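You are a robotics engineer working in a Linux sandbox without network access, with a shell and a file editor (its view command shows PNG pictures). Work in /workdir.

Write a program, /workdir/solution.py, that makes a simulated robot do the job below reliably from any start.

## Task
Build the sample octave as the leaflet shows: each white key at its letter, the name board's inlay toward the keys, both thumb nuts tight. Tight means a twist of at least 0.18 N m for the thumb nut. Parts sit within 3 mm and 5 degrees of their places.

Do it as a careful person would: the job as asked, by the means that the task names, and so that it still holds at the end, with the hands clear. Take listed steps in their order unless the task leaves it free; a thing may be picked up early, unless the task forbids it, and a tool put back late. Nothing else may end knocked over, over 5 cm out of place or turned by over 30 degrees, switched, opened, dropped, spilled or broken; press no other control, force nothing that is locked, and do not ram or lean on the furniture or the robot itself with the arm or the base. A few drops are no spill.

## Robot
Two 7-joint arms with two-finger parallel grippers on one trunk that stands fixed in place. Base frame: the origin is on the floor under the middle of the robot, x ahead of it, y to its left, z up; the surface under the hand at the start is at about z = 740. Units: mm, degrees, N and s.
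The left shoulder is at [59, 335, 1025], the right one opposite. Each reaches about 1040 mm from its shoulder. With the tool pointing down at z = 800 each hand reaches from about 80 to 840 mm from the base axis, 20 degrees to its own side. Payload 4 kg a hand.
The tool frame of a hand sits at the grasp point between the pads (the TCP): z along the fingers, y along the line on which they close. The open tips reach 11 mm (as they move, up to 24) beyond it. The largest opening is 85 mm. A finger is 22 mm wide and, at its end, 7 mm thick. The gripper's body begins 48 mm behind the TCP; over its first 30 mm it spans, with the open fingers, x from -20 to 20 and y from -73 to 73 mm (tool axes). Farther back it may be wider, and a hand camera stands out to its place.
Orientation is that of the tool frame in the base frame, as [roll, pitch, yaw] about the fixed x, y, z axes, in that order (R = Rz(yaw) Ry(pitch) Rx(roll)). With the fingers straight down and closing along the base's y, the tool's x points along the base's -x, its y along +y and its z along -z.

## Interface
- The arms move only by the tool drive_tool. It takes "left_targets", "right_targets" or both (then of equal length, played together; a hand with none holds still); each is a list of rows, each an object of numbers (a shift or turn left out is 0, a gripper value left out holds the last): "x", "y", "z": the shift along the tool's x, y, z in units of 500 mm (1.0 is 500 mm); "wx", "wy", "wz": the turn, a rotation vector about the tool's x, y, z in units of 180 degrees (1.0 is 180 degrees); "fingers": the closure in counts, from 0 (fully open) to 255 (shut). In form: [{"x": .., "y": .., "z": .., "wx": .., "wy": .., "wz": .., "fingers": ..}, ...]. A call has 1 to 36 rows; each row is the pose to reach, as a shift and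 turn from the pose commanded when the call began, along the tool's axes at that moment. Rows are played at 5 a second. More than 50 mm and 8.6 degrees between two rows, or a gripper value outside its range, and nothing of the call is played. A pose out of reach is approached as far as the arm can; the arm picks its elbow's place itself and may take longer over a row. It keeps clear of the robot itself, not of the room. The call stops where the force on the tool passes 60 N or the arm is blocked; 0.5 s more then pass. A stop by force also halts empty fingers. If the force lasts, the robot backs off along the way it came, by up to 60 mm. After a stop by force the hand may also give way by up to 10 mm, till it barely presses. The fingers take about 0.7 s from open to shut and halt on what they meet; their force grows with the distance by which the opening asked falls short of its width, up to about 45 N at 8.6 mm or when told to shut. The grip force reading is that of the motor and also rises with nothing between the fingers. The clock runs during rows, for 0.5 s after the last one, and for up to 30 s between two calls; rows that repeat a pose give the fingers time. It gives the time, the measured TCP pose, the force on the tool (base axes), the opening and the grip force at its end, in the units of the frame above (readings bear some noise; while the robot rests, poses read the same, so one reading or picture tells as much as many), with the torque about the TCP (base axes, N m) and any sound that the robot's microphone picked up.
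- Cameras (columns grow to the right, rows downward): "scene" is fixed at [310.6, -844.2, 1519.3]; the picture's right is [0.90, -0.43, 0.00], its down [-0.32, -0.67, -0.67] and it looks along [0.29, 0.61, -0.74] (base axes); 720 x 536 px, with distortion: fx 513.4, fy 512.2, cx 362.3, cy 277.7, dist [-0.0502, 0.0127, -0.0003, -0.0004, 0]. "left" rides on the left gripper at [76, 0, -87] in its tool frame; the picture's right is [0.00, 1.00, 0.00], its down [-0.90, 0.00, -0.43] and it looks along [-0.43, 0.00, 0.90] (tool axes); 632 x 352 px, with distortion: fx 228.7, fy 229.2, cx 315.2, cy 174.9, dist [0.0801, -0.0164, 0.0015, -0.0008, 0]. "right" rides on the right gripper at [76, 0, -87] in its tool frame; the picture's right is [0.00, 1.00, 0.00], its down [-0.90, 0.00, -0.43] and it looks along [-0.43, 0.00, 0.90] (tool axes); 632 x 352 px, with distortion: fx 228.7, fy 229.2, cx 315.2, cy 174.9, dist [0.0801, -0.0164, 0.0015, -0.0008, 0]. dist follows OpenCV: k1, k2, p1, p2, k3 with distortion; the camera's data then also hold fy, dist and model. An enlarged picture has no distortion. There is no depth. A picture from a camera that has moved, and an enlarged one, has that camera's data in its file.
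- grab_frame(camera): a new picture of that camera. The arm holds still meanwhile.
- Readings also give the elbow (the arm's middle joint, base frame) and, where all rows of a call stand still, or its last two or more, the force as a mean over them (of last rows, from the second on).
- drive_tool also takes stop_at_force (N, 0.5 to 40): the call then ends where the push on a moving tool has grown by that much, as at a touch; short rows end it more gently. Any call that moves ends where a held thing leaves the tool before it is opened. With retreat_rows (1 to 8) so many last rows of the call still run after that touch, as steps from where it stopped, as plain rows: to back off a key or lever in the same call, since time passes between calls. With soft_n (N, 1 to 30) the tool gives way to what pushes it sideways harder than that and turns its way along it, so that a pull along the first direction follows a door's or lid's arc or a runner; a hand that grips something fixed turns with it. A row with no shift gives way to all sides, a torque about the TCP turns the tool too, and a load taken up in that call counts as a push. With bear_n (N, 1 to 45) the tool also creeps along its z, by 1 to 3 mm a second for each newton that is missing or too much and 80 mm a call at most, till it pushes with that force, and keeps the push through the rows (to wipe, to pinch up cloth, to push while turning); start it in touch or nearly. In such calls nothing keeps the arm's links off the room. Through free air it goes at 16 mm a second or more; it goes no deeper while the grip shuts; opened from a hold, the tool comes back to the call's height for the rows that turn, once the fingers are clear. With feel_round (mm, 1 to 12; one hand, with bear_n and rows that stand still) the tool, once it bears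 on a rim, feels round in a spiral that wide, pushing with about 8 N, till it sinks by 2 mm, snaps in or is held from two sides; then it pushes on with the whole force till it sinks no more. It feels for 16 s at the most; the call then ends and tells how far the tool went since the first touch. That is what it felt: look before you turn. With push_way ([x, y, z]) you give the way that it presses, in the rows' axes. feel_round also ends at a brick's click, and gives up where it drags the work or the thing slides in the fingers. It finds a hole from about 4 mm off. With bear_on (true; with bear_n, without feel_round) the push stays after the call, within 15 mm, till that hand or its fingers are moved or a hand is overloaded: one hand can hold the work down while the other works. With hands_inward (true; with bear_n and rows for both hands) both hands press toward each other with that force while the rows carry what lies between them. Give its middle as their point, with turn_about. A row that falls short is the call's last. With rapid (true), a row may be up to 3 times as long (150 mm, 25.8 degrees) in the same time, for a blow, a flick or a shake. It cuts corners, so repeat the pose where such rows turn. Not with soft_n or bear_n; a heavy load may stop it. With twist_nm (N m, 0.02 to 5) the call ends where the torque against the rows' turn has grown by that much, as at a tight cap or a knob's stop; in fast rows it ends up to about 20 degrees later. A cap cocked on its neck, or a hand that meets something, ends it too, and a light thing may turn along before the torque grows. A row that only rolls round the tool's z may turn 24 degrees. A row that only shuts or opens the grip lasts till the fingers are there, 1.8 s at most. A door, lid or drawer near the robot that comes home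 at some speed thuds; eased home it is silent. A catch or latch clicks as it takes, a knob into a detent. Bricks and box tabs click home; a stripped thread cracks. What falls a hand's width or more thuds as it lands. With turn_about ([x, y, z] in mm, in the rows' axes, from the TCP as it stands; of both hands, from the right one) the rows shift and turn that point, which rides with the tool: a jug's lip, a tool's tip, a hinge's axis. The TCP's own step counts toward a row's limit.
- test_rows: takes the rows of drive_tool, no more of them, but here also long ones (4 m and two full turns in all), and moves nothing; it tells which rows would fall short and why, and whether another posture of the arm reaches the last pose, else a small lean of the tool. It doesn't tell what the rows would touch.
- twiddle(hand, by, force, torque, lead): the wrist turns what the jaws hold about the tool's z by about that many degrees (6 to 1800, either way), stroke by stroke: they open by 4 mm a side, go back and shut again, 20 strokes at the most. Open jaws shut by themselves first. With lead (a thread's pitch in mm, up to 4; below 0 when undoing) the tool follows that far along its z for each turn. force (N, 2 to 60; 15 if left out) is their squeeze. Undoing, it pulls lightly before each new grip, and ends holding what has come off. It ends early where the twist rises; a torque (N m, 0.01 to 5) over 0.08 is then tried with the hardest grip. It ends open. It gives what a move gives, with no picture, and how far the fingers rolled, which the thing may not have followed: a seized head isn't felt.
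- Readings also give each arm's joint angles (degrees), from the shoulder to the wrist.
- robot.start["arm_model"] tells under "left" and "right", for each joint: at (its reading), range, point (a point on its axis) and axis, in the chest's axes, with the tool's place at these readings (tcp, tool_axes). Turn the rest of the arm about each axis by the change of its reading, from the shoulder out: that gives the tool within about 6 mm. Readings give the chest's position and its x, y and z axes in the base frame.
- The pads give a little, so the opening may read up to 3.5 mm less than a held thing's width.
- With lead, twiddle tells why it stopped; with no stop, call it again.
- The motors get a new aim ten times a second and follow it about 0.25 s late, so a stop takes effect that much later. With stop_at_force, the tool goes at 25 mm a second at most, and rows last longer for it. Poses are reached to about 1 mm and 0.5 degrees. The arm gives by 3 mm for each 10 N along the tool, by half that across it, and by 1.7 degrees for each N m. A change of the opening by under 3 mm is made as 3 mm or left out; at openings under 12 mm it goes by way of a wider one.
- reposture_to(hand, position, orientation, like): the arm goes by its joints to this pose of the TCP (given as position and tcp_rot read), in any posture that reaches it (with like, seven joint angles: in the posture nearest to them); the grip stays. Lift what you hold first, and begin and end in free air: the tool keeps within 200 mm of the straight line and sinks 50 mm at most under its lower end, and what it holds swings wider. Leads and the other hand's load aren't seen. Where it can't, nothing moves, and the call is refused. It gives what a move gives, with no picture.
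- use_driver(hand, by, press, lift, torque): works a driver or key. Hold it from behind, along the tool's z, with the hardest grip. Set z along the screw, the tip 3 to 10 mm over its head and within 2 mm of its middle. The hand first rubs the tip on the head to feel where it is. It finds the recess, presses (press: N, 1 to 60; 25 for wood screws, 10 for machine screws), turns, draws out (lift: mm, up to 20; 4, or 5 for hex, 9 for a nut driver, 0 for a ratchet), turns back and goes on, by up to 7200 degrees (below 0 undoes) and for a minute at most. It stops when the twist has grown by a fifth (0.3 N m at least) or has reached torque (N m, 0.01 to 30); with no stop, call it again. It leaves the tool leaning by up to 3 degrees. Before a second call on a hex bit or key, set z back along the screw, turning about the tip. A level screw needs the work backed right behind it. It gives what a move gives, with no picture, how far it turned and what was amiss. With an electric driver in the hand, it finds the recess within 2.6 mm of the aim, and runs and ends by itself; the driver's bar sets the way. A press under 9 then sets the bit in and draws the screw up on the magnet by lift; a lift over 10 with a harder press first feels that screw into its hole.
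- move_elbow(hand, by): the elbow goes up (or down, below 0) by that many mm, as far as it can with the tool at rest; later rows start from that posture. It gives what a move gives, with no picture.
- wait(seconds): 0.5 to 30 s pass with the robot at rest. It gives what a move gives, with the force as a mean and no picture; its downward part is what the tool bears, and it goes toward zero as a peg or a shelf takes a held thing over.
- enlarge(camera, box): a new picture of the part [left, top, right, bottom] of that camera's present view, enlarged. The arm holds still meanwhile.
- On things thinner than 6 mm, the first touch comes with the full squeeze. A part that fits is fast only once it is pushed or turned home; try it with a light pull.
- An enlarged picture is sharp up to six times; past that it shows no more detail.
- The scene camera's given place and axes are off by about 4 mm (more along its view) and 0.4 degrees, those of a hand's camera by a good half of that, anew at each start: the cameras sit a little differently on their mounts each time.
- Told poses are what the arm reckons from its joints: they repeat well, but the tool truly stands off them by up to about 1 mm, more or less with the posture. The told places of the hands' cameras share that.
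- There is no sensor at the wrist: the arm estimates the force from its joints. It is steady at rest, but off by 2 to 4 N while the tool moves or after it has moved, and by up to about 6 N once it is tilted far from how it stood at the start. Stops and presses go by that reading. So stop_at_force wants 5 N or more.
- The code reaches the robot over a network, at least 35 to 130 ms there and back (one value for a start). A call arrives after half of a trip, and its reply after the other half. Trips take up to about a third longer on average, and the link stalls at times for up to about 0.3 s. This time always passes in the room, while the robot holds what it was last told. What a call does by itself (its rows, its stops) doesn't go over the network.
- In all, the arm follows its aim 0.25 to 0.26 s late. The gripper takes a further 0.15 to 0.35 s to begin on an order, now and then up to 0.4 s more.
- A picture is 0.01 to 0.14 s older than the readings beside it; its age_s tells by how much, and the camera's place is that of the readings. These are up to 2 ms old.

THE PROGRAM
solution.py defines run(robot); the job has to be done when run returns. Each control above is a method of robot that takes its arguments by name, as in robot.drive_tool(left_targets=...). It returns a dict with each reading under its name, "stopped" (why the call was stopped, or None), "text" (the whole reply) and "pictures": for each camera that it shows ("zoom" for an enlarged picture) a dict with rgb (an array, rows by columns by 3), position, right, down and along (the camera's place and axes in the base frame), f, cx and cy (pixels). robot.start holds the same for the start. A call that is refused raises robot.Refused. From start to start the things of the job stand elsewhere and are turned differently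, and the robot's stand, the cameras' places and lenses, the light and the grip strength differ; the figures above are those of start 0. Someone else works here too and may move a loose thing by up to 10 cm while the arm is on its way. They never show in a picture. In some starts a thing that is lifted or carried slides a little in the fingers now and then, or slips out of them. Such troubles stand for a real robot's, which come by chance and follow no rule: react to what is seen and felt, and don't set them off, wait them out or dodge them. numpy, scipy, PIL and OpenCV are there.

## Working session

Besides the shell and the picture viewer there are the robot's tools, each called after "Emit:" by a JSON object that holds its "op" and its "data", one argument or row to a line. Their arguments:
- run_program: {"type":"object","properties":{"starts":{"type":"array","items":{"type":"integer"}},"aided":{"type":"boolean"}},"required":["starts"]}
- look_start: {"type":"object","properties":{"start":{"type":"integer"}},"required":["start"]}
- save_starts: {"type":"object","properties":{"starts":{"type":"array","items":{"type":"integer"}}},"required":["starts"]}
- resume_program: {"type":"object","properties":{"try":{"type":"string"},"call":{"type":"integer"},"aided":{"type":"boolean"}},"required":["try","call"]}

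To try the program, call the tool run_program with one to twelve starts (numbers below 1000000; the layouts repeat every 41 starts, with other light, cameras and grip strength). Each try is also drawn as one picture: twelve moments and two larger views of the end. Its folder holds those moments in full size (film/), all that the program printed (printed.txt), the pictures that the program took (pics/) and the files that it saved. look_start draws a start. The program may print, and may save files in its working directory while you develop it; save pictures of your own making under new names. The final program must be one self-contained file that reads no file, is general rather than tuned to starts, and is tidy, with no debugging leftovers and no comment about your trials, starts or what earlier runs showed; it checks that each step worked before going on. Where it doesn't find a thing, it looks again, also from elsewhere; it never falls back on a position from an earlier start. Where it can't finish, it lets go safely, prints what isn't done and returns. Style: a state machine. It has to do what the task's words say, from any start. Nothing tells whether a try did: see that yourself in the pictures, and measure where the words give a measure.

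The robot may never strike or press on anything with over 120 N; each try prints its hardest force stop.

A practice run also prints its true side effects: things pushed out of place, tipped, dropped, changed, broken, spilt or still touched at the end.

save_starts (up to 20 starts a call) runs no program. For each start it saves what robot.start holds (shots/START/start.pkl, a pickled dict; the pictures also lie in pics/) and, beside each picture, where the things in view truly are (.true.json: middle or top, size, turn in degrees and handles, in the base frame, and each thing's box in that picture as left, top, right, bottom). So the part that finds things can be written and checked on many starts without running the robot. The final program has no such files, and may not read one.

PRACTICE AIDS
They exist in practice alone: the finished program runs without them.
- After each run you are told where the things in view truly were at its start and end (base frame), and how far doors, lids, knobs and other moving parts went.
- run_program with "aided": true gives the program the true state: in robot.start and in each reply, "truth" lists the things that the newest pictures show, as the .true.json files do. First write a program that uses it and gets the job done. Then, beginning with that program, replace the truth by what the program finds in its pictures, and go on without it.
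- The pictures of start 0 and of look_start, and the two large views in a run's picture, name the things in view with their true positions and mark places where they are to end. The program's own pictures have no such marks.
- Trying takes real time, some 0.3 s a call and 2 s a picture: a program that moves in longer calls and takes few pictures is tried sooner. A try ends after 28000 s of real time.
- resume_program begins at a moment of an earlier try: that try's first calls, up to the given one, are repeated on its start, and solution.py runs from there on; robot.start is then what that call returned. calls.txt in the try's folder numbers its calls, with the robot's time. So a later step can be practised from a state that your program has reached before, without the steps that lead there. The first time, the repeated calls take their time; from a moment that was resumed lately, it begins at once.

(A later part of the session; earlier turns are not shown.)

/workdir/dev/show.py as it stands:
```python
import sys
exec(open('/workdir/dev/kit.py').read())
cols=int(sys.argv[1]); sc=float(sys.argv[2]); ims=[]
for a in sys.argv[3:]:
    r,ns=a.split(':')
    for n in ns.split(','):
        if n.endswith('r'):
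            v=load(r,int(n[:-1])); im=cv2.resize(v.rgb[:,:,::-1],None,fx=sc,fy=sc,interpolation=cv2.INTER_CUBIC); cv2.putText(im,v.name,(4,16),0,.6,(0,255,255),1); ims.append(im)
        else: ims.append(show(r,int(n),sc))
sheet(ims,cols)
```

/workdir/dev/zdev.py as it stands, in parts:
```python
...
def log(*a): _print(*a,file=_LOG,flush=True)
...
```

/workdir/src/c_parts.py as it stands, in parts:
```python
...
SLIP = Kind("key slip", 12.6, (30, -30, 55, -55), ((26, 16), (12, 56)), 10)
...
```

Emit:
{"op": "run_program", "data": {
  "starts": [82,84,86,89,90,91,92,93]
}}

```text
start 82: the program ran to its end; ended at 459 s after 273 calls; force stops 0; side effects: none; picture: runs/032_start82/film.png
truly, at the start (base frame, mm): sample key frame middle [608.0, -74.0, 783.0], turned -89.0 degrees; natural key middle [577.0, 200.0, 755.0], turned -88.0 degrees; sharp key middle [575.0, 135.0, 759.0], turned -92.0 degrees; natural key middle [556.0, -235.0, 755.0], turned -90.0 degrees; sharp key middle [661.0, -272.0, 759.0], turned -89.0 degrees; natural key middle [568.0, -473.0, 755.0], turned -89.0 degrees; natural key middle [648.0, -361.0, 755.0], turned -91.0 degrees; sharp key middle [666.0, 242.0, 759.0], turned -90.0 degrees; natural key middle [637.0, 88.0, 755.0], turned -88.0 degrees; sharp key middle [699.0, -404.0, 759.0], turned -89.0 degrees; natural key middle [644.0, 287.0, 755.0], turned -91.0 degrees; sharp key middle [666.0, 332.0, 759.0], turned -90.0 degrees; natural key middle [655.0, -321.0, 755.0], turned -90.0 degrees; bass key block middle [529.0, 388.0, 784.0], turned -80.0 degrees; treble key block middle [554.0, -525.0, 784.0], turned 90.0 degrees; key slip middle [661.0, 454.0, 757.0], turned -2.0 degrees
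truly, at the end (base frame, mm): sample key frame middle [608.0, -74.0, 783.0], turned -89.0 degrees; natural key middle [577.0, 200.0, 755.0], turned -88.0 degrees; sharp key middle [575.0, 135.0, 759.0], turned -92.0 degrees; natural key middle [554.0, -235.0, 755.0], turned -90.0 degrees; sharp key middle [655.0, -272.0, 759.0], turned -89.0 degrees; natural key middle [568.0, -473.0, 755.0], turned -89.0 degrees; natural key middle [648.0, -361.0, 755.0], turned -91.0 degrees; sharp key middle [666.0, 242.0, 759.0], turned -90.0 degrees; natural key middle [637.0, 88.0, 755.0], turned -88.0 degrees; sharp key middle [693.0, -405.0, 759.0], turned -88.0 degrees; natural key middle [642.0, 289.0, 755.0], turned -91.0 degrees; sharp key middle [666.0, 332.0, 759.0], turned -90.0 degrees; natural key middle [655.0, -321.0, 755.0], turned -90.0 degrees; bass key block middle [544.0, 397.0, 784.0], turned -77.0 degrees; treble key block middle [567.0, -519.0, 784.0], turned 92.0 degrees; key slip middle [665.0, 455.0, 757.0], turned 4.0 degrees
('Not done:', 'name board, key C, key D, key E, sharp 1, sha

start 84: the program ran to its end; ended at 293 s after 178 calls; force stops 0; side effects: oct key1 was dropped, not set down; oct key9 was dropped, not set down; oct bass block was dropped, not set down; oct key4 was dropped, not set down; picture: runs/032_start84/film.png
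truly, at the start (base frame, mm): sample key frame middle [636.0, -118.0, 783.0], turned -86.0 degrees; natural key middle [547.0, 146.0, 755.0], turned -90.0 degrees; sharp key middle [690.0, 107.0, 759.0], turned -90.0 degrees; natural key middle [631.0, -291.0, 755.0], turned -89.0 degrees; sharp key middle [656.0, -330.0, 759.0], turned -90.0 degrees; natural key middle [662.0, -504.0, 755.0], turned -91.0 degrees; natural key middle [617.0, -422.0, 755.0], turned -94.0 degrees; sharp key middle [692.0, 183.0, 759.0], turned -90.0 degrees; natural key middle [624.0, 67.0, 755.0], turned -89.0 degrees; sharp key middle [666.0, -467.0, 759.0], turned -90.0 degrees; natural key middle [679.0, 237.0, 755.0], turned -92.0 degrees; sharp key middle [653.0, 283.0, 759.0], turned -87.0 degrees; natural key middle [618.0, -368.0, 755.0], turned -91.0 degrees; bass key block middle [566.0, 350.0, 784.0], turned -93.0 degrees; treble key block middle [545.0, -572.0, 784.0], turned -98.0 degrees; key slip middle [815.0, 396.0, 757.0], turned 177.0 degrees
truly, at the end (base frame, mm): sample key frame middle [636.0, -118.0, 783.0], turned -86.0 degrees; natural key middle [545.0, 147.0, 755.0], turned -90.0 degrees; sharp key middle [690.0, 107.0, 759.0], turned -90.0 degrees; natural key middle [631.0, -291.0, 755.0], turned -89.0 degrees; sharp key middle [652.0, -329.0, 759.0], turned -90.0 degrees; natural key middle [662.0, -504.0, 755.0], turned -91.0 degrees; natural key middle [687.0, -422.0, 755.0], turned -94.0 degrees; sharp key middle [692.0, 183.0, 759.0], turned -90.0 degrees; natural key middle [624.0, 67.0, 755.0], turned -89.0 degrees; sharp key middle [661.0, -466.0, 759.0], turned -90.0 degrees; natural key middle [679.0, 237.0, 755.0], turned -92.0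 degrees; sharp key middle [653.0, 283.0, 759.0], turned -87.0 degrees; natural key middle [618.0, -368.0, 755.0], turned -91.0 degrees; bass key block middle [555.0, 351.0, 784.0], turned -94.0 degrees; treble key block middle [549.0, -581.0, 784.0], turned -101.0 degrees; key slip middle [820.0, 397.0, 757.0], turned 177.0 degrees
('Not done:', 'key C, key D, key E, sharp 1, sharp 2, key F,

start 86: the program ran to its end; ended at 1241 s after 761 calls; force stops 0; side effects: none; picture: runs/032_start86/film.png
truly, at the start (base frame, mm): sample key frame middle [644.0, -155.0, 783.0], turned -90.0 degrees; natural key middle [691.0, 107.0, 755.0], turned -89.0 degrees; sharp key middle [676.0, 62.0, 759.0], turned -94.0 degrees; natural key middle [531.0, -329.0, 755.0], turned -86.0 degrees; sharp key middle [666.0, -382.0, 759.0], turned -90.0 degrees; natural key middle [660.0, -560.0, 755.0], turned -90.0 degrees; natural key middle [659.0, -468.0, 755.0], turned -92.0 degrees; sharp key middle [674.0, 155.0, 759.0], turned -90.0 degrees; natural key middle [620.0, 8.0, 755.0], turned -87.0 degrees; sharp key middle [625.0, -513.0, 759.0], turned -89.0 degrees; natural key middle [695.0, 200.0, 755.0], turned -94.0 degrees; sharp key middle [656.0, 251.0, 759.0], turned -90.0 degrees; natural key middle [640.0, -422.0, 755.0], turned -90.0 degrees; bass key block middle [554.0, 297.0, 784.0], turned -89.0 degrees; treble key block middle [547.0, -623.0, 784.0], turned -79.0 degrees; key slip middle [503.0, 365.0, 757.0], turned -5.0 degrees
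truly, at the end (base frame, mm): sample key frame middle [644.0, -155.0, 783.0], turned -90.0 degrees; natural key middle [691.0, 107.0, 755.0], turned -89.0 degrees; sharp key middle [670.0, 63.0, 759.0], turned -94.0 degrees; natural key middle [531.0, -329.0, 755.0], turned -86.0 degrees; sharp key middle [659.0, -381.0, 759.0], turned -89.0 degrees; natural key middle [305.0, -548.0, 755.0], turned 177.0 degrees; natural key middle [659.0, -468.0, 755.0], turned -92.0 degrees; sharp key middle [674.0, 155.0, 759.0], turned -90.0 degrees; natural key middle [620.0, 8.0, 755.0], turned -87.0 degrees; sharp key middle [380.0, -155.0, 759.0], turned -179.0 degrees; natural key middle [693.0, 199.0, 755.0], turned -94.0 degrees; sharp key middle [656.0, 251.0, 759.0], turned -90.0 degrees; natural key middle [640.0, -422.0, 755.0], turned -90.0 degrees; bass key block middle [564.0, -52.0, 800.0], turned -90.0 degrees; treble key block middle [564.0, -258.0, 800.0], turned -90.0 degrees; key slip middle [505.0, 364.0, 757.0], turned -2.0 degrees
('Not done:', 'left thumb nut, right thumb nut, key C, key D

start 89: the program ran to its end; ended at 1087 s after 653 calls; force stops 0; side effects: none; picture: runs/032_start89/film.png
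truly, at the start (base frame, mm): sample key frame middle [621.0, -78.0, 783.0], turned -91.0 degrees; natural key middle [645.0, 187.0, 755.0], turned -90.0 degrees; sharp key middle [639.0, 133.0, 759.0], turned -91.0 degrees; natural key middle [640.0, -237.0, 755.0], turned -90.0 degrees; sharp key middle [684.0, -276.0, 759.0], turned -93.0 degrees; natural key middle [673.0, -456.0, 755.0], turned -91.0 degrees; natural key middle [666.0, -374.0, 755.0], turned -89.0 degrees; sharp key middle [628.0, 235.0, 759.0], turned -85.0 degrees; natural key middle [624.0, 86.0, 755.0], turned -90.0 degrees; sharp key middle [666.0, -417.0, 759.0], turned -90.0 degrees; natural key middle [712.0, 289.0, 755.0], turned -89.0 degrees; sharp key middle [662.0, 341.0, 759.0], turned -94.0 degrees; natural key middle [640.0, -322.0, 755.0], turned -90.0 degrees; bass key block middle [561.0, 394.0, 784.0], turned -92.0 degrees; treble key block middle [452.0, -523.0, 784.0], turned -91.0 degrees; key slip middle [486.0, 476.0, 757.0], turned 6.0 degrees
truly, at the end (base frame, mm): sample key frame middle [621.0, -78.0, 783.0], turned -91.0 degrees; natural key middle [645.0, 187.0, 755.0], turned -90.0 degrees; sharp key middle [639.0, 133.0, 759.0], turned -91.0 degrees; natural key middle [640.0, -237.0, 755.0], turned -90.0 degrees; sharp key middle [684.0, -276.0, 759.0], turned -93.0 degrees; natural key middle [673.0, -456.0, 755.0], turned -91.0 degrees; natural key middle [666.0, -374.0, 755.0], turned -89.0 degrees; sharp key middle [628.0, 235.0, 759.0], turned -85.0 degrees; natural key middle [624.0, 86.0, 755.0], turned -90.0 degrees; sharp key middle [666.0, -417.0, 759.0], turned -90.0 degrees; natural key middle [712.0, 289.0, 755.0], turned -89.0 degrees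; sharp key middle [662.0, 341.0, 759.0], turned -94.0 degrees; natural key middle [640.0, -322.0, 755.0], turned -90.0 degrees; bass key block middle [543.0, 26.0, 800.0], turned -91.0 degrees; treble key block middle [539.0, -180.0, 800.0], turned -91.0 degrees; key slip middle [300.0, -2.0, 757.0], turned 90.0 degrees
('Not done:', 'key slip, stop rail, key C, key D, key E, sha

start 90: the program ran to its end; ended at 653 s after 406 calls; force stops 0; side effects: none; picture: runs/032_start90/film.png
truly, at the start (base frame, mm): sample key frame middle [637.0, -59.0, 783.0], turned -87.0 degrees; natural key middle [646.0, 204.0, 755.0], turned -90.0 degrees; sharp key middle [626.0, 159.0, 759.0], turned -87.0 degrees; natural key middle [570.0, -235.0, 755.0], turned -92.0 degrees; sharp key middle [666.0, -282.0, 759.0], turned -90.0 degrees; natural key middle [716.0, -466.0, 755.0], turned -87.0 degrees; natural key middle [647.0, -365.0, 755.0], turned -88.0 degrees; sharp key middle [666.0, 242.0, 759.0], turned -90.0 degrees; natural key middle [652.0, 105.0, 755.0], turned -90.0 degrees; sharp key middle [644.0, -421.0, 759.0], turned -90.0 degrees; natural key middle [789.0, 282.0, 755.0], turned 89.0 degrees; sharp key middle [715.0, 321.0, 759.0], turned -91.0 degrees; natural key middle [649.0, -319.0, 755.0], turned -90.0 degrees; bass key block middle [459.0, 383.0, 784.0], turned -89.0 degrees; treble key block middle [543.0, -529.0, 784.0], turned -87.0 degrees; key slip middle [600.0, 431.0, 757.0], turned 1.0 degrees
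truly, at the end (base frame, mm): sample key frame middle [637.0, -59.0, 783.0], turned -87.0 degrees; natural key middle [646.0, 204.0, 755.0], turned -90.0 degrees; sharp key middle [626.0, 159.0, 759.0], turned -87.0 degrees; natural key middle [570.0, -235.0, 755.0], turned -92.0 degrees; sharp key middle [666.0, -282.0, 759.0], turned -90.0 degrees; natural key middle [715.0, -462.0, 755.0], turned -87.0 degrees; natural key middle [647.0, -365.0, 755.0], turned -88.0 degrees; sharp key middle [666.0, 242.0, 759.0], turned -90.0 degrees; natural key middle [652.0, 105.0, 755.0], turned -90.0 degrees; sharp key middle [644.0, -421.0, 759.0], turned -90.0 degrees; natural key middle [789.0, 282.0, 755.0], turned 89.0 degrees; sharp key middle [715.0, 321.0, 759.0], turned -91.0 degrees; natural key middle [649.0, -319.0, 755.0], turned -90.0 degrees; bass key block middle [459.0, 383.0, 784.0], turned -89.0 degrees; treble key block middle [543.0, -529.0, 784.0], turned -87.0 degrees; key slip middle [600.0, 431.0, 757.0], turned 1.0 degrees
('Not done:', 'name board, right thumb nut, key C, key D, ke

start 91: the program ran to its end; ended at 497 s after 307 calls; force stops 0; side effects: none; picture: runs/032_start91/film.png
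truly, at the start (base frame, mm): sample key frame middle [648.0, -172.0, 783.0], turned -88.0 degrees; natural key middle [666.0, 101.0, 755.0], turned -89.0 degrees; sharp key middle [666.0, 52.0, 759.0], turned -90.0 degrees; natural key middle [634.0, -340.0, 755.0], turned -87.0 degrees; sharp key middle [666.0, -382.0, 759.0], turned -90.0 degrees; natural key middle [625.0, -563.0, 755.0], turned -88.0 degrees; natural key middle [665.0, -475.0, 755.0], turned -92.0 degrees; sharp key middle [666.0, 142.0, 759.0], turned -90.0 degrees; natural key middle [566.0, 10.0, 755.0], turned -91.0 degrees; sharp key middle [672.0, -518.0, 759.0], turned -89.0 degrees; natural key middle [687.0, 189.0, 755.0], turned -91.0 degrees; sharp key middle [606.0, 240.0, 759.0], turned -86.0 degrees; natural key middle [640.0, -422.0, 755.0], turned -90.0 degrees; bass key block middle [562.0, 293.0, 784.0], turned -90.0 degrees; treble key block middle [454.0, -636.0, 784.0], turned 80.0 degrees; key slip middle [751.0, 352.0, 757.0], turned 171.0 degrees
truly, at the end (base frame, mm): sample key frame middle [648.0, -172.0, 783.0], turned -88.0 degrees; natural key middle [666.0, 101.0, 755.0], turned -89.0 degrees; sharp key middle [666.0, 52.0, 759.0], turned -90.0 degrees; natural key middle [634.0, -340.0, 755.0], turned -87.0 degrees; sharp key middle [666.0, -382.0, 759.0], turned -90.0 degrees; natural key middle [625.0, -563.0, 755.0], turned -88.0 degrees; natural key middle [665.0, -475.0, 755.0], turned -92.0 degrees; sharp key middle [666.0, 142.0, 759.0], turned -90.0 degrees; natural key middle [566.0, 10.0, 755.0], turned -91.0 degrees; sharp key middle [672.0, -518.0, 759.0], turned -89.0 degrees; natural key middle [686.0, 187.0, 755.0], turned -91.0 degrees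; sharp key middle [606.0, 240.0, 759.0], turned -85.0 degrees; natural key middle [640.0, -422.0, 755.0], turned -90.0 degrees; bass key block middle [562.0, 293.0, 784.0], turned -90.0 degrees; treble key block middle [454.0, -636.0, 784.0], turned 80.0 degrees; key slip middle [751.0, 352.0, 757.0], turned 171.0 degrees
('Not done:', 'name board, right thumb nut, left thumb nut,

start 92: the program ran to its end; ended at 752 s after 484 calls; force stops 0; side effects: none; picture: runs/032_start92/film.png
truly, at the start (base frame, mm): sample key frame middle [633.0, -70.0, 783.0], turned -87.0 degrees; natural key middle [617.0, 194.0, 755.0], turned -90.0 degrees; sharp key middle [654.0, 154.0, 759.0], turned -89.0 degrees; natural key middle [625.0, -241.0, 755.0], turned 92.0 degrees; sharp key middle [666.0, -282.0, 759.0], turned -90.0 degrees; natural key middle [639.0, -469.0, 755.0], turned -91.0 degrees; natural key middle [658.0, -371.0, 755.0], turned -88.0 degrees; sharp key middle [627.0, 240.0, 759.0], turned -90.0 degrees; natural key middle [653.0, 115.0, 755.0], turned -90.0 degrees; sharp key middle [677.0, -419.0, 759.0], turned -92.0 degrees; natural key middle [694.0, 293.0, 755.0], turned -90.0 degrees; sharp key middle [750.0, 340.0, 759.0], turned -88.0 degrees; natural key middle [644.0, -319.0, 755.0], turned -90.0 degrees; bass key block middle [561.0, 406.0, 784.0], turned -93.0 degrees; treble key block middle [549.0, -531.0, 784.0], turned -92.0 degrees; key slip middle [704.0, 464.0, 757.0], turned -2.0 degrees
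truly, at the end (base frame, mm): sample key frame middle [633.0, -70.0, 783.0], turned -87.0 degrees; natural key middle [617.0, 194.0, 755.0], turned -90.0 degrees; sharp key middle [654.0, 154.0, 759.0], turned -89.0 degrees; natural key middle [625.0, -241.0, 755.0], turned 92.0 degrees; sharp key middle [666.0, -282.0, 759.0], turned -90.0 degrees; natural key middle [415.0, -454.0, 755.0], turned 1.0 degrees; natural key middle [658.0, -371.0, 755.0], turned -88.0 degrees; sharp key middle [627.0, 240.0, 759.0], turned -90.0 degrees; natural key middle [653.0, 115.0, 755.0], turned -90.0 degrees; sharp key middle [677.0, -419.0, 759.0], turned -92.0 degrees; natural key middle [694.0, 293.0, 755.0], turned -90.0 degrees; sharp key middle [750.0, 340.0, 759.0], turned -88.0 degrees; natural key middle [644.0, -319.0, 755.0], turned -90.0 degrees; bass key block middle [561.0, 406.0, 784.0], turned -93.0 degrees; treble key block middle [549.0, -531.0, 784.0], turned -92.0 degrees; key slip middle [378.0, 506.0, 757.0], turned -2.0 degrees
('Not done:', 'name board, left thumb nut, key C, key D, key

start 93: the program ran to its end; ended at 307 s after 182 calls; force stops 0; side effects: none; picture: runs/032_start93/film.png
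truly, at the start (base frame, mm): sample key frame middle [675.0, -12.0, 783.0], turned -94.0 degrees; natural key middle [713.0, 246.0, 755.0], turned -92.0 degrees; sharp key middle [716.0, 202.0, 759.0], turned -90.0 degrees; natural key middle [697.0, -194.0, 755.0], turned -90.0 degrees; sharp key middle [716.0, -232.0, 759.0], turned -90.0 degrees; natural key middle [690.0, -407.0, 755.0], turned -90.0 degrees; natural key middle [726.0, -318.0, 755.0], turned -91.0 degrees; sharp key middle [697.0, 289.0, 759.0], turned -91.0 degrees; natural key middle [697.0, 165.0, 755.0], turned -89.0 degrees; sharp key middle [723.0, -360.0, 759.0], turned -90.0 degrees; natural key middle [704.0, 334.0, 755.0], turned -91.0 degrees; sharp key middle [633.0, 384.0, 759.0], turned -94.0 degrees; natural key middle [672.0, -272.0, 755.0], turned -92.0 degrees; bass key block middle [544.0, 447.0, 784.0], turned -95.0 degrees; treble key block middle [551.0, -500.0, 784.0], turned -117.0 degrees; key slip middle [606.0, 510.0, 757.0], turned 3.0 degrees
truly, at the end (base frame, mm): sample key frame middle [675.0, -12.0, 783.0], turned -94.0 degrees; natural key middle [713.0, 246.0, 755.0], turned -92.0 degrees; sharp key middle [716.0, 202.0, 759.0], turned -90.0 degrees; natural key middle [697.0, -194.0, 755.0], turned -90.0 degrees; sharp key middle [716.0, -232.0, 759.0], turned -90.0 degrees; natural key middle [424.0, -387.0, 755.0], turned 180.0 degrees; natural key middle [726.0, -318.0, 755.0], turned -91.0 degrees; sharp key middle [697.0, 289.0, 759.0], turned -91.0 degrees; natural key middle [697.0, 165.0, 755.0], turned -89.0 degrees; sharp key middle [723.0, -360.0, 759.0], turned -90.0 degrees; natural key middle [704.0, 334.0, 755.0], turned -91.0 degrees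; sharp key middle [633.0, 384.0, 759.0], turned -94.0 degrees; natural key middle [672.0, -272.0, 755.0], turned -92.0 degrees; bass key block middle [544.0, 447.0, 784.0], turned -95.0 degrees; treble key block middle [551.0, -500.0, 784.0], turned -117.0 degrees; key slip middle [606.0, 510.0, 757.0], turned 3.0 degrees
('Not done:', 'right thumb nut, key C, key D, key E, sharp 1
```

```bash
cd /workdir; cat > dev/rb.sh <<'EOF'
#!/bin/sh
# brief of a topple run
awk '/^RES survey/{on=1} on' $1/log.txt | awk '/frame:\[/{gsub(/(key [A-G]|sharp [0-9]):\[[^]]*\] /,""); print; next} /^==|^RES|shown|^choose:|MOCK|SLIP/{print} /TROUBLE/{print "   " prev; print} {prev=$0}' | sed 's/  */ /g; s/\[ /[/g; s/ \]/]/g; s/\([0-9][0-9]\)\.[0-9]*/\1/g; s/\(\.[0-9]\)[0-9]/\1/g; s/ z \[0. 0. -1.\]//; s/ cpu [0-9.]*//; s/ flip False//' | cut -c1-${2:-210}
EOF
chmod +x dev/rb.sh; for s in 82 84 86 89; do echo "#### $s"; dev/rb.sh runs/032_start$s; done
```

```text
#### 82
RES survey at call 129 pic 44
 frame:[439 -76 1] stop rail:[540 -586 -2] left thumb nut:[691 -541 -6] right thumb nut:[775 -513 -10] bass key block:[544 397 13] treble key block:[567 -518 -178] key slip:[664 455 -176] name board:[829 441 -1
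== name board left at [828 440 -163] grip [-15 0. 23] z [-0.2 0. -0.9] flip True cost 8.3 to [460 520 90] table 0
== name board left at [460 520 90] grip [15 0. 22] cost 0.0 to [540 -2.7 0.] table 0 turn 90 right [-40 0. 46] [0. 0. -1.] to [340 0. 90]
 frame:[439 -76 1] name board:[341 0 90] stop rail:[540 -586 -2] left thumb nut:[775 -513 -6] right thumb nut:[691 -541 -3] bass key block:[544 397 14] treble key block:[567 -518 -178] key slip:[664 455 -176]
RES end call 272
#### 84
RES survey at call 127 pic 44
 frame:[468 -131 4] stop rail:[565 -635 -180] left thumb nut:[692 -570 -4] right thumb nut:[759 -550 -4] bass key block:[555 351 -4] treble key block:[549 -582 -11] key slip:[820 397 -3] name board:[766 345 -17
RES end call 177
#### 86
RES survey at call 139 pic 45
 frame:[474 -155 0] stop rail:[685 -699 7] left thumb nut:[673 -627 -5] right thumb nut:[969 -544 -2]/180 bass key block:[552 302 -3] treble key block:[541 -607 -1]/-90 key slip:[503 364 -2] name board:[799 386
== right thumb nut right at [969 -543 -2.1] grip [-12 0. 24] z [0.7 0. -0.6] cost 19 to [969 -543 -2.1] table 0 turn 180 right [-22 0. 26] [0.6 -0. -0.7] to [420 -520 -92]
== right thumb nut right at [420 -520 -92] grip [9.8 0. 25] z [-0.6 0. -0.7] cost 14 to [420 -520 -92] table 0 turn 90 right [-11 0. 23] [0.7 0. -0.6] to [420 -520 -92]
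 SLIP right thumb nut at [-0.2 2.3 19]
 call 213 drive_tool stopped in row 4 (right hand): the held thing left the tool; the commanded pose is now the
 TROUBLE stopped in row 4 (right hand): the held thing left the tool; the commanded pose is now the measured one
 frame:[474 -155 0] right thumb nut:[673 -627 -4] stop rail:[685 -699 7] left thumb nut:[419 -516 -119]/90 bass key block:[552 302 -2] treble key block:[541 -607 -1]/-90 key slip:[503 364 178] name board:[799 3
== left thumb nut right at [419 -516 -118] grip [9.8 0. 25] z [-0.6 0. -0.7] cost 21 to [419 -516 -118] table 0 turn 90 right [-11 0. 23] [0.7 0. -0.6] to [380 -520 -118]
== key E right at [672 -563 -2.5] grip [40 0. 28] cost 9.0 to [300 -560 -92] table 0
== treble key block right at [540 -607 -0.8] grip [-22 0. 18] cost 0.0 to [540 3.8 0.] table 0 turn -90 left [21 0. 63] [-0.1 0. -0.9] to [380 0. 90]
 fit v126 6 q 0.1 [7.2 -6.1 -0. 0. -0. -8.5]
 TROUBLE the treble key block is not where it was
 frame:[474 -155 0] treble key block:[552 -621 -12]/-90 left thumb nut:[673 -627 1] right thumb nut:[375 -519 -2] stop rail:[685 -699 7] bass key block:[552 302 -3] key slip:[503 364 178] name board:[799 385 -5
== treble key block right at [552 -620 -12] grip [-22 0. 18] cost 0.0 to [540 3.8 0.] table 0 turn -90 left [21 0. 63] [-0.1 0. -0.9] to [380 0. 90]
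 SLIP treble key block at [-3.3 129 76]
 call 362 drive_tool stopped in row 6 (right hand): the held thing left the tool; the commanded pose is now the
 TROUBLE stopped in row 6 (right hand): the held thing left the tool; the commanded pose is now the measured one
 frame:[474 -155 0] treble key block:[548 -564 -16]/-90 left thumb nut:[673 -626 -5] right thumb nut:[374 -519 -6] stop rail:[685 -699 7] bass key block:[552 302 -3] key slip:[503 364 178] name board:[799 386 -
== sharp 4 right at [629 -512 1.3] grip [40 0. 41] cost 11 to [380 -160 -88] table 0
== treble key block right at [548 -564 -16] grip [-22 0. 18] cost 0.0 to [540 3.8 0.] table 0 turn -90 left [21 0. 63] [-0.1 0. -0.9] to [380 80 0.]
 frame:[474 -155 0] treble key block:[379 80 0] left thumb nut:[374 -519 -4] right thumb nut:[673 -626 -2] stop rail:[684 -699 7] bass key block:[552 302 -3] key slip:[503 364 178] name board:[798 385 -5]/90
== name board left at [798 385 -5.3] grip [-17 0. 24] z [0.5 0. -0.8] cost 13 to [539 -2.7 5.8] table 0 turn 90 right [40 0. 46] [0. 0. -1.] to [300 -80 67]
 SLIP name board at [0.4 0.3 21]
 call 511 drive_tool stopped in row 4 (left hand): the held thing left the tool; the commanded pose is now the 
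 TROUBLE stopped in row 4 (left hand): the held thing left the tool; the commanded pose is now the measured one
 frame:[474 -155 0] name board:[798 386 -5]/90 treble key block:[379 80 0] left thumb nut:[673 -626 1] right thumb nut:[374 -519 -2] stop rail:[685 -699 7] bass key block:[552 302 -3] key slip:[503 364 178]
== name board left at [797 385 -5.4] grip [15 0. 23] z [0.2 0. -0.9] cost 5.3 to [538 -2.7 11] table 0 turn 90 right [-40 0. 46] [0.1 -0. -0.9] to [380 160 -168]
 frame:[474 -155 0] name board:[378 159 12] treble key block:[379 80 0] left thumb nut:[673 -626 1] right thumb nut:[374 -520 -6] stop rail:[685 -699 8] bass key block:[552 302 -3] key slip:[503 364 178]
== bass key block left at [551 301 -2.6] grip [22 0. 63] cost 0.0 to [562 -52 0.1] seat 0
 SLIP bass key block at [-0.3 -0.9 105]
 call 650 drive_tool stopped in row 5 (left hand): the held thing left the tool; the commanded pose is now the 
 TROUBLE stopped in row 5 (left hand): the held thing left the tool; the commanded pose is now the measured one
 frame:[474 -155 0] bass key block:[555 304 -2] name board:[378 159 12] treble key block:[379 80 0] left thumb nut:[374 -520 -6] right thumb nut:[673 -626 -6] stop rail:[685 -699 7] key slip:[503 364 178]
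== bass key block left at [555 303 -1.6] grip [22 0. 63] cost 0.0 to [562 -52 0.1] seat 0
 shown bass key block [0.3 -0.1 0.7 -0.0 0.2 -0.0]
== treble key block right at [378 79 -0.2] grip [22 0. 63] cost 0.0 to [563 -257 0.2] seat 0
 shown treble key block [0.7 -0.0 0.6 0.0 -0.1 0.0]
== name board right at [377 159 11] grip [15 0. 46] cost 0.0 to [633 -154 90] seat 0
 shown name board [-0.0 0.0 2.8 -0.1 0.5 -0.]
RES end call 760
#### 89
RES survey at call 114 pic 39
 frame:[453 -75 -1] stop rail:[279 -331 40]/180 left thumb nut:[924 -510 -6] right thumb nut:[258 -558 -6] bass key block:[374 738 56] treble key block:[453 -524 -1] key slip:[337 366 -114]/90 name board:[373 5
== stop rail left at [279 -330 39] grip [25 0. 24] flip True cost 0.0 to [537 -5.4 11] table 0 turn 180 right [-25 0. 24] [0. 0. -1.] to [380 0. -90]
 frame:[452 -75 -1] stop rail:[379 -5 -90]/90 left thumb nut:[258 -558 -3] right thumb nut:[924 -509 -4] bass key block:[374 738 56] treble key block:[453 -525 -1] key slip:[337 366 -114]/90 name board:[373 583
== stop rail right at [379 -5.4 -89] grip [25 0. 24] flip True cost 0.0 to [540 6.9 166] table 0 turn 90 left [-25 0. 26] [0. 0. -1.] to [380 0. -90]
 frame:[453 -76 -1] stop rail:[381 -1 -90] left thumb nut:[258 -559 -6] right thumb nut:[924 -510 -5] bass key block:[374 738 56] treble key block:[453 -525 -1] key slip:[337 366 -114]/90 name board:[373 582 -1
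== key slip left at [337 365 -114] grip [-30 0. 23] flip True cost 3.0 to [537 -4.3 11] table 0 turn 90 right [30 0. 50] [0. 0. -1.] to [300 0. -90]
 frame:[453 -76 -1] key slip:[301 -2 -90] stop rail:[381 -1 -90] left thumb nut:[925 -509 -5] right thumb nut:[258 -558 -2] bass key block:[373 738 56] treble key block:[453 -524 -1] name board:[373 583 -160]/9
== name board left at [372 582 -159] grip [15 0. 22] flip True cost 0.0 to [538 -2.7 11] table 0 turn 90 right [-40 0. 46] [0. 0. -1.] to [340 160 0.]
 fit v186 2 q 0.3 [-3.5 0.5 -0. 0. -0. -0.0]
 TROUBLE the name board is not where it was
 frame:[452 -76 -1] name board:[373 582 -159]/90 key slip:[301 -2 -90] stop rail:[381 -1 -90] left thumb nut:[258 -558 -6] right thumb nut:[924 -510 -3] bass key block:[373 737 56] treble key block:[453 -525 -1
== name board left at [373 582 -159] grip [15 0. 22] flip True cost 0.0 to [538 -2.7 11] table 0 turn 90 right [-40 0. 46] [0. 0. -1.] to [340 160 0.]
 fit v220 2 q 0.3 [-3.2 0.0 -0. -0. 0. -0.1]
 TROUBLE the name board is not where it was
 frame:[452 -75 -1] name board:[373 582 -160]/90 key slip:[301 -2 -90] stop rail:[381 -1 -90] left thumb nut:[258 -558 -3] right thumb nut:[924 -509 -1] bass key block:[374 738 56] treble key block:[453 -525 -1
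== name board left at [372 581 -159] grip [15 0. 22] flip True cost 0.0 to [538 -2.7 11] table 0 turn 90 right [-40 0. 46] [0. 0. -1.] to [340 160 0.]
 frame:[453 -75 -1] name board:[347 160 0] key slip:[301 -2 -90] stop rail:[381 -1 -90] left thumb nut:[925 -510 1] right thumb nut:[258 -558 -4] bass key block:[373 737 56] treble key block:[453 -525 -1]
== bass key block left at [373 737 55] grip [22 0. 63] cost 0.0 to [543 25 -1.1] seat 0
 shown bass key block [0.3 -0.0 1.8 -0.0 -0.2 -0.0]
== treble key block right at [453 -524 -1.0] grip [22 0. 63] cost 0.0 to [540 -179 -0.9] seat 0
 shown treble key block [0.6 0.0 0.7 0.0 0.1 0.]
== name board left at [347 159 -0.4] grip [15 0. 46] cost 0.0 to [611 -78 88] seat 0
 shown name board [0.4 -0.1 3.0 0.0 -0.5 -0.]
RES end call 652
```

```bash
cd /workdir; for s in 90 91 92 93; do echo "#### $s"; grep -E "^RES (dropped|toppled|no|.*trouble)" runs/032_start$s/log.txt | tr '\n' ';' | cut -c1-300; echo; dev/rb.sh runs/032_start$s; done
```

```text
#### 90
RES dropped name board [ 855.32  383.58 -161.88];RES dropped left thumb nut [ 806.92 -528.88   -7.72];RES dropped right thumb nut [ 743.09 -527.05   -4.68];RES no plan key B;

RES survey at call 80 pic 37
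 frame:[469 -66 3] stop rail:[673 -590 5] left thumb nut:[807 -535 -6] right thumb nut:[726 -487 -2]/180 bass key block:[459 383 1] treble key block:[543 -528 3] key slip:[600 431 1] name board:-
== right thumb nut right at [726 -487 -2.0] grip [2.2 0. 24] flip True cost 2.0 to [740 -520 92] table 0
== right thumb nut right at [740 -520 92] grip [9.5 0. 25] z [-0.6 0. -0.7] cost 14 to [740 -520 92] table 0 turn 180 right [-23 0. 23] [0.7 0. -0.6] to [460 -600 92]
 off 146 right 17 [-1.0 -7.9 -2.8] [31 29 76] F [-0.8, -2.0, -1.3] J [-15, 80, -10, 3.2, 12, 100, 25]
 TROUBLE the right arm fell short
 frame:[469 -67 3] right thumb nut:[741 -520 174]/180 stop rail:[672 -590 5] left thumb nut:[806 -535 -4] bass key block:[459 383 1] treble key block:[543 -529 3] key slip:[600 431 -179] name board:[908 350 11]
== right thumb nut right at [741 -520 173] grip [7.3 5.1 25] z [-0.4 -0.4 -0.7] cost 14 to [741 -520 173] table 0 turn 180 right [-23 -1.5 22] [0.7 0. -0.6] to [420 -480 -96]
== right thumb nut right at [420 -480 -96] grip [2.5 0. 24] cost 0.0 to [380 -480 -96] table 0
== right thumb nut right at [380 -480 -96] grip [9.8 0. 25] z [-0.6 0. -0.7] cost 14 to [380 -480 -96] table 0 turn 90 right [-11 0. 23] [0.7 0. -0.6] to [380 -480 -96]
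== name board left at [908 349 10] grip [59 0. 23] z [0.6 0. -0.7] cost 25 to [538 -2.7 11] table 0 turn 90 right [-40 0. 46] [0. 0. -1.] to [380 0. -107]
 feel from [28 -56 48] [-0.0 0.0 0.1] to [2.9 -3.1 3.8] [-0.5 -0.1 0.0] F [1.1 -0.9 1.] w 22
 TROUBLE the right hand did not get the name board
 frame:[469 -66 3] name board:[908 348 11]/90 right thumb nut:[379 -481 0] stop rail:[673 -590 5] left thumb nut:[806 -535 -2] bass key block:[459 383 2] treble key block:[544 -529 3] key slip:[600 431 -179]
== name board left at [908 348 11] grip [59 0. 23] z [0.6 0. -0.7] cost 25 to [538 -2.7 11] table 0 turn 90 right [-40 0. 46] [0. 0. -1.] to [380 0. -107]
 feel from [28 -56 49] [-0.0 0.2 -0.3] to [3.2 -6.1 4.7] [-0.5 -0.2 0.0] F [1.9 -1. -0.1] w 22
 TROUBLE the right hand did not get the name board
 frame:[469 -67 3] name board:- right thumb nut:[379 -481 -6] stop rail:[672 -590 6] left thumb nut:[806 -535 0] bass key block:[459 383 1] treble key block:[543 -529 3] key slip:[600 431 1]
RES end call 405
#### 91
RES dropped name board [ 764.75  291.25 -180.  ];RES dropped left thumb nut [ 718.28 -648.52   -3.57];RES right thumb nut trouble the right arm fell short;RES no plan sharp 1;

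RES survey at call 81 pic 37
 frame:[479 -178 2] stop rail:[611 -725 11] left thumb nut:[764 -679 -6]/180 right thumb nut:[936 -520 -7]/180 bass key block:[561 294 0] treble key block:[454 -635 170] key slip:[750 354 171] name board:[794 2
== left thumb nut right at [764 -678 -6.] grip [-9.7 -7.5 24] z [0.5 0.5 -0.6] cost 19 to [764 -678 -6.] table 0 turn 180 right [-22 -1.5 26] [0.6 -0. -0.7] to [420 -520 -96]
== left thumb nut right at [420 -520 -96] grip [2.5 0. 24] cost 0.0 to [380 -520 2.1] table 0
== left thumb nut right at [380 -520 2.1] grip [9.8 0. 25] z [-0.6 0. -0.7] cost 14 to [380 -520 2.1] table 0 turn 90 right [-11 0. 23] [0.7 0. -0.6] to [380 -520 -87]
== right thumb nut right at [936 -519 -6.5] grip [-12 0. 24] z [0.7 0. -0.6] cost 19 to [936 -519 -6.5] table 0 turn 180 right [-22 0. 26] [0.6 -0. -0.7] to [460 -520 -96]
== right thumb nut right at [460 -520 -96] grip [2.5 0. 24] cost 0.0 to [420 -440 -96] table 0
== right thumb nut right at [420 -440 -96] grip [13 -0. 24] z [-0.7 0. -0.6] flip True cost 16 to [420 -440 -96] table 0 turn 90 right [-10 -0. 26] [0.6 0. -0.7] to [380 -440 -96]
== name board left at [794 237 13] grip [40 0. 23] z [0.2 0. -0.9] cost 11 to [540 -2.7 0.] table 0 turn 90 right [-15 0. 46] [0.1 0. -0.9] to [380 80 56]
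 frame:[479 -177 2] name board:[379 80 -123] right thumb nut:[381 -521 -2] left thumb nut:[380 -441 -98] stop rail:[610 -725 11] bass key block:[561 294 0] treble key block:[454 -635 170] key slip:[750 353 171]
RES end call 306
#### 92
RES dropped name board [802.63 408.32 172.71];RES dropped left thumb nut [ 778.32 -522.37    1.11];RES dropped right thumb nut [ 689.49 -535.68   -2.31];RES toppled key slip [380.   520.   178.01] sgn -1;

RES survey at call 92 pic 38
 frame:[464 -78 3] stop rail:[626 -594 172] left thumb nut:[770 -487 176]/180 right thumb nut:- bass key block:[561 407 -3] treble key block:[549 -531 -2] key slip:[379 507 178] name board:[805 435 177]/90
== key E right at [652 -468 0.8] grip [40 0. 28] cost 9.0 to [420 -440 90] table 0
== left thumb nut right at [770 -487 176] grip [2.1 0. 24] z [-0.1 0. -0.9] flip True cost 2.7 to [740 -480 176] table 0
== left thumb nut right at [740 -480 176] grip [2.2 -10 24] z [0. 0.7 -0.6] cost 16 to [740 -480 176] table 0 turn 180 right [-22 2.2 24] [0.6 -0. -0.7] to [340 -480 86]
== left thumb nut right at [340 -480 86] grip [9.8 0. 25] z [-0.6 0. -0.7] cost 14 to [340 -480 86] table 0 turn 90 right [-11 0. 23] [0.7 0. -0.6] to [340 -480 86]
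== name board left at [804 434 176] grip [65 0. 22] flip True cost 12 to [538 -2.7 11] table 0 turn 90 right [15 0. 46] [0. 0. -1.] to [380 0. -90]
 fit v089 2 q 0.2 [-0.3 -1.3 0. -0. 0. 1.6]
 TROUBLE the name board is not where it was
 frame:[464 -78 3] name board:[805 435 177]/90 left thumb nut:[341 -479 -4] stop rail:[627 -594 172] right thumb nut:- bass key block:[561 407 -3] treble key block:[549 -531 -2] key slip:[379 507 178]
== name board left at [805 434 176] grip [65 0. 22] flip True cost 12 to [538 -2.7 11] table 0 turn 90 right [15 0. 46] [0. 0. -1.] to [380 0. -90]
 fit v122 2 q 0.2 [-1.5 -1.2 0. 0. -0. 1.8]
 TROUBLE the name board is not where it was
 frame:[464 -78 3] name board:[805 434 177]/90 left thumb nut:[341 -479 -3] stop rail:[626 -594 172] right thumb nut:[666 547 -12] bass key block:[561 407 -3] treble key block:[549 -531 -2] key slip:[379 507 17
== name board left at [804 434 176] grip [65 0. 22] flip True cost 12 to [538 -2.7 11] table 0 turn 90 right [15 0. 46] [0. 0. -1.] to [380 0. -90]
 fit v155 2 q 0.3 [0.0 0.2 0. 0. -0. 0.8]
 TROUBLE the name board is not where it was
 frame:[464 -79 3] name board:[805 435 177]/90 left thumb nut:[341 -479 -1] stop rail:[627 -594 172] right thumb nut:[666 547 -14] bass key block:[561 407 -3] treble key block:[549 -531 -2] key slip:[379 507 17
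== name board left at [804 434 176] grip [65 0. 22] flip True cost 12 to [538 -2.7 11] table 0 turn 90 right [15 0. 46] [0. 0. -1.] to [380 0. -90]
 fit v188 2 q 0.2 [-0.2 0.2 0. -0. 0. 0.7]
 TROUBLE the name board is not where it was
 frame:[464 -78 3] name board:[805 435 177]/90 left thumb nut:[341 -479 -3] stop rail:[626 -594 172] right thumb nut:- bass key block:[561 407 -3] treble key block:[549 -531 -2] key slip:[379 507 -2]
== name board left at [804 434 176] grip [65 0. 22] flip True cost 12 to [538 -2.7 11] table 0 turn 90 right [15 0. 46] [0. 0. -1.] to [380 0. -90]
 feel from [-0.2 -0.3 61] [-0.2 -0.2 -0.0] to [-0.5 0.1 -0.2] [0.2 -0. -0.0] F [1.1 0.8 -0.8] w 59
 TROUBLE the fingers did not close on the name board
 frame:[464 -78 3] name board:- left thumb nut:[341 -479 -1] stop rail:[626 -594 172] right thumb nut:[666 547 -12] bass key block:[561 407 -3] treble key block:[549 -531 -2] key slip:[379 507 178]
RES end call 483
#### 93
RES dropped name board [ 779.79  453.82 -178.56];RES dropped left thumb nut [ 734.32 -466.59   -3.78];RES dropped right thumb nut [ 900.66 -442.57    0.01];RES no plan key E;

RES survey at call 80 pic 37
 frame:[507 0 -4] stop rail:[773 -533 -178] left thumb nut:[900 -443 -1] right thumb nut:[717 -430 168]/90 bass key block:[544 447 -5] treble key block:[551 -502 -27] key slip:[606 510 -177] name board:[777 455
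== key E right at [703 -412 0.0] grip [-42 0. 28] cost 0.0 to [420 -400 -89] table 0
== right thumb nut right at [716 -429 167] grip [2.5 0. 24] flip True cost 0.0 to [700 -440 85] table 0
== right thumb nut right at [700 -440 85] grip [13 -0. 24] z [-0.7 0. -0.6] flip True cost 16 to [700 -440 85] table 0 turn 90 right [-10 -0. 26] [0.6 0. -0.7] to [340 -440 85]
RES end call 181
```

```bash
cd /workdir; grep -A8 "^== name board" runs/032_start92/log.txt | grep -E "fit|feel|TROUB" | cut -c1-120 | tail -5; grep -A12 "^== name board" runs/032_start90/log.txt | grep -E "fit|like|hold" | cut -c1-140; grep -A12 "^== name board" runs/032_start89/log.txt | grep -E "fit|like|hold" | cut -c1-140|head -12; python3 dev/show.py 2 1.2 032_start89:186,186r 032_start92:89,89r,221,222r
```

```text
  TROUBLE the name board is not where it was
   fit v221 2 q 0.29 [ 0.34  0.55  0.   -0.   -0.    0.79]
   fit v221 2 q 0.27 [-0.28 -1.47  0.   -0.    0.    1.82]
   feel from [-0.26 -0.3  61.6 ] [-0.2  -0.2  -0.06] to [-0.56  0.1  -0.2 ] [ 0.2  -0.   -0.06] F [ 1.1  0.8 -0.8] w 59.
  TROUBLE the fingers did not close on the name board
   fit v121 2 q 0.82 [-1.88 -0.41 -0.   -0.    0.    1.21]
   fit v121 2 q 0.81 [ 0.1  -0.4  -0.   -0.    0.    1.28]
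   fit v122 2 q 0.55 [-0.59 -2.23 -0.   -0.    0.    1.84]
   fit v122 2 q 0.55 [-0.59 -2.23 -0.   -0.    0.    1.84]
   hold [-0.93 -1.79  0.08  0.09  0.4   2.68] w 44.0 J [1.2, 78.6, 2.8, 31.3, 10.9, 30.9, -20.3]
   like v123 508 q 0.28 slid [-0. -0.  0.]
   fit v159 2 q 0.75 [-1.28  0.67 -0.   -0.    0.   -0.01]
   fit v159 2 q 0.77 [ 0.73 -0.99 -0.   -0.    0.    1.61]
   fit v160 2 q 0.56 [ 0.24 -1.73 -0.   -0.    0.    1.94]
   fit v160 2 q 0.56 [ 0.24 -1.73 -0.   -0.    0.    1.94]
   hold [ 0.04 -2.02 -0.12 -0.14  0.3   2.92] w 44.0 J [6.0, 79.2, 23.7, 31.8, -19.4, 31.6, -7.4]
   like v161 569 q 0.24 slid [-0.  0.  0.]
   fit v185 2 q 0.73 [ 1.2  -0.76 -0.   -0.   -0.    0.18]
   fit v185 2 q 0.73 [ 1.21  1.24 -0.   -0.   -0.    0.17]
   fit v186 2 q 0.25 [ 0.    0.65 -0.   -0.   -0.    0.08]
   fit v186 2 q 0.36 [-3.59  0.56 -0.    0.   -0.   -0.02]
   fit v219 2 q 0.73 [ 0.87 -0.64 -0.   -0.   -0.   -0.06]
   fit v219 2 q 0.73 [ 0.87 -0.64 -0.   -0.   -0.   -0.06]
   fit v220 2 q 0.25 [-0.    0.05 -0.   -0.   -0.   -0.12]
   fit v220 2 q 0.36 [-3.23  0.05 -0.   -0.    0.   -0.15]
   fit v253 2 q 0.63 [ 1.16 -1.29 -0.    0.   -0.    0.03]
   fit v253 2 q 0.63 [ 1.22  0.69 -0.    0.   -0.    0.02]
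   fit v254 2 q 0.25 [ 0.    0.04 -0.   -0.   -0.   -0.05]
   fit v254 2 q 0.35 [-3.42 -0.07 -0.    0.   -0.   -0.19]
```

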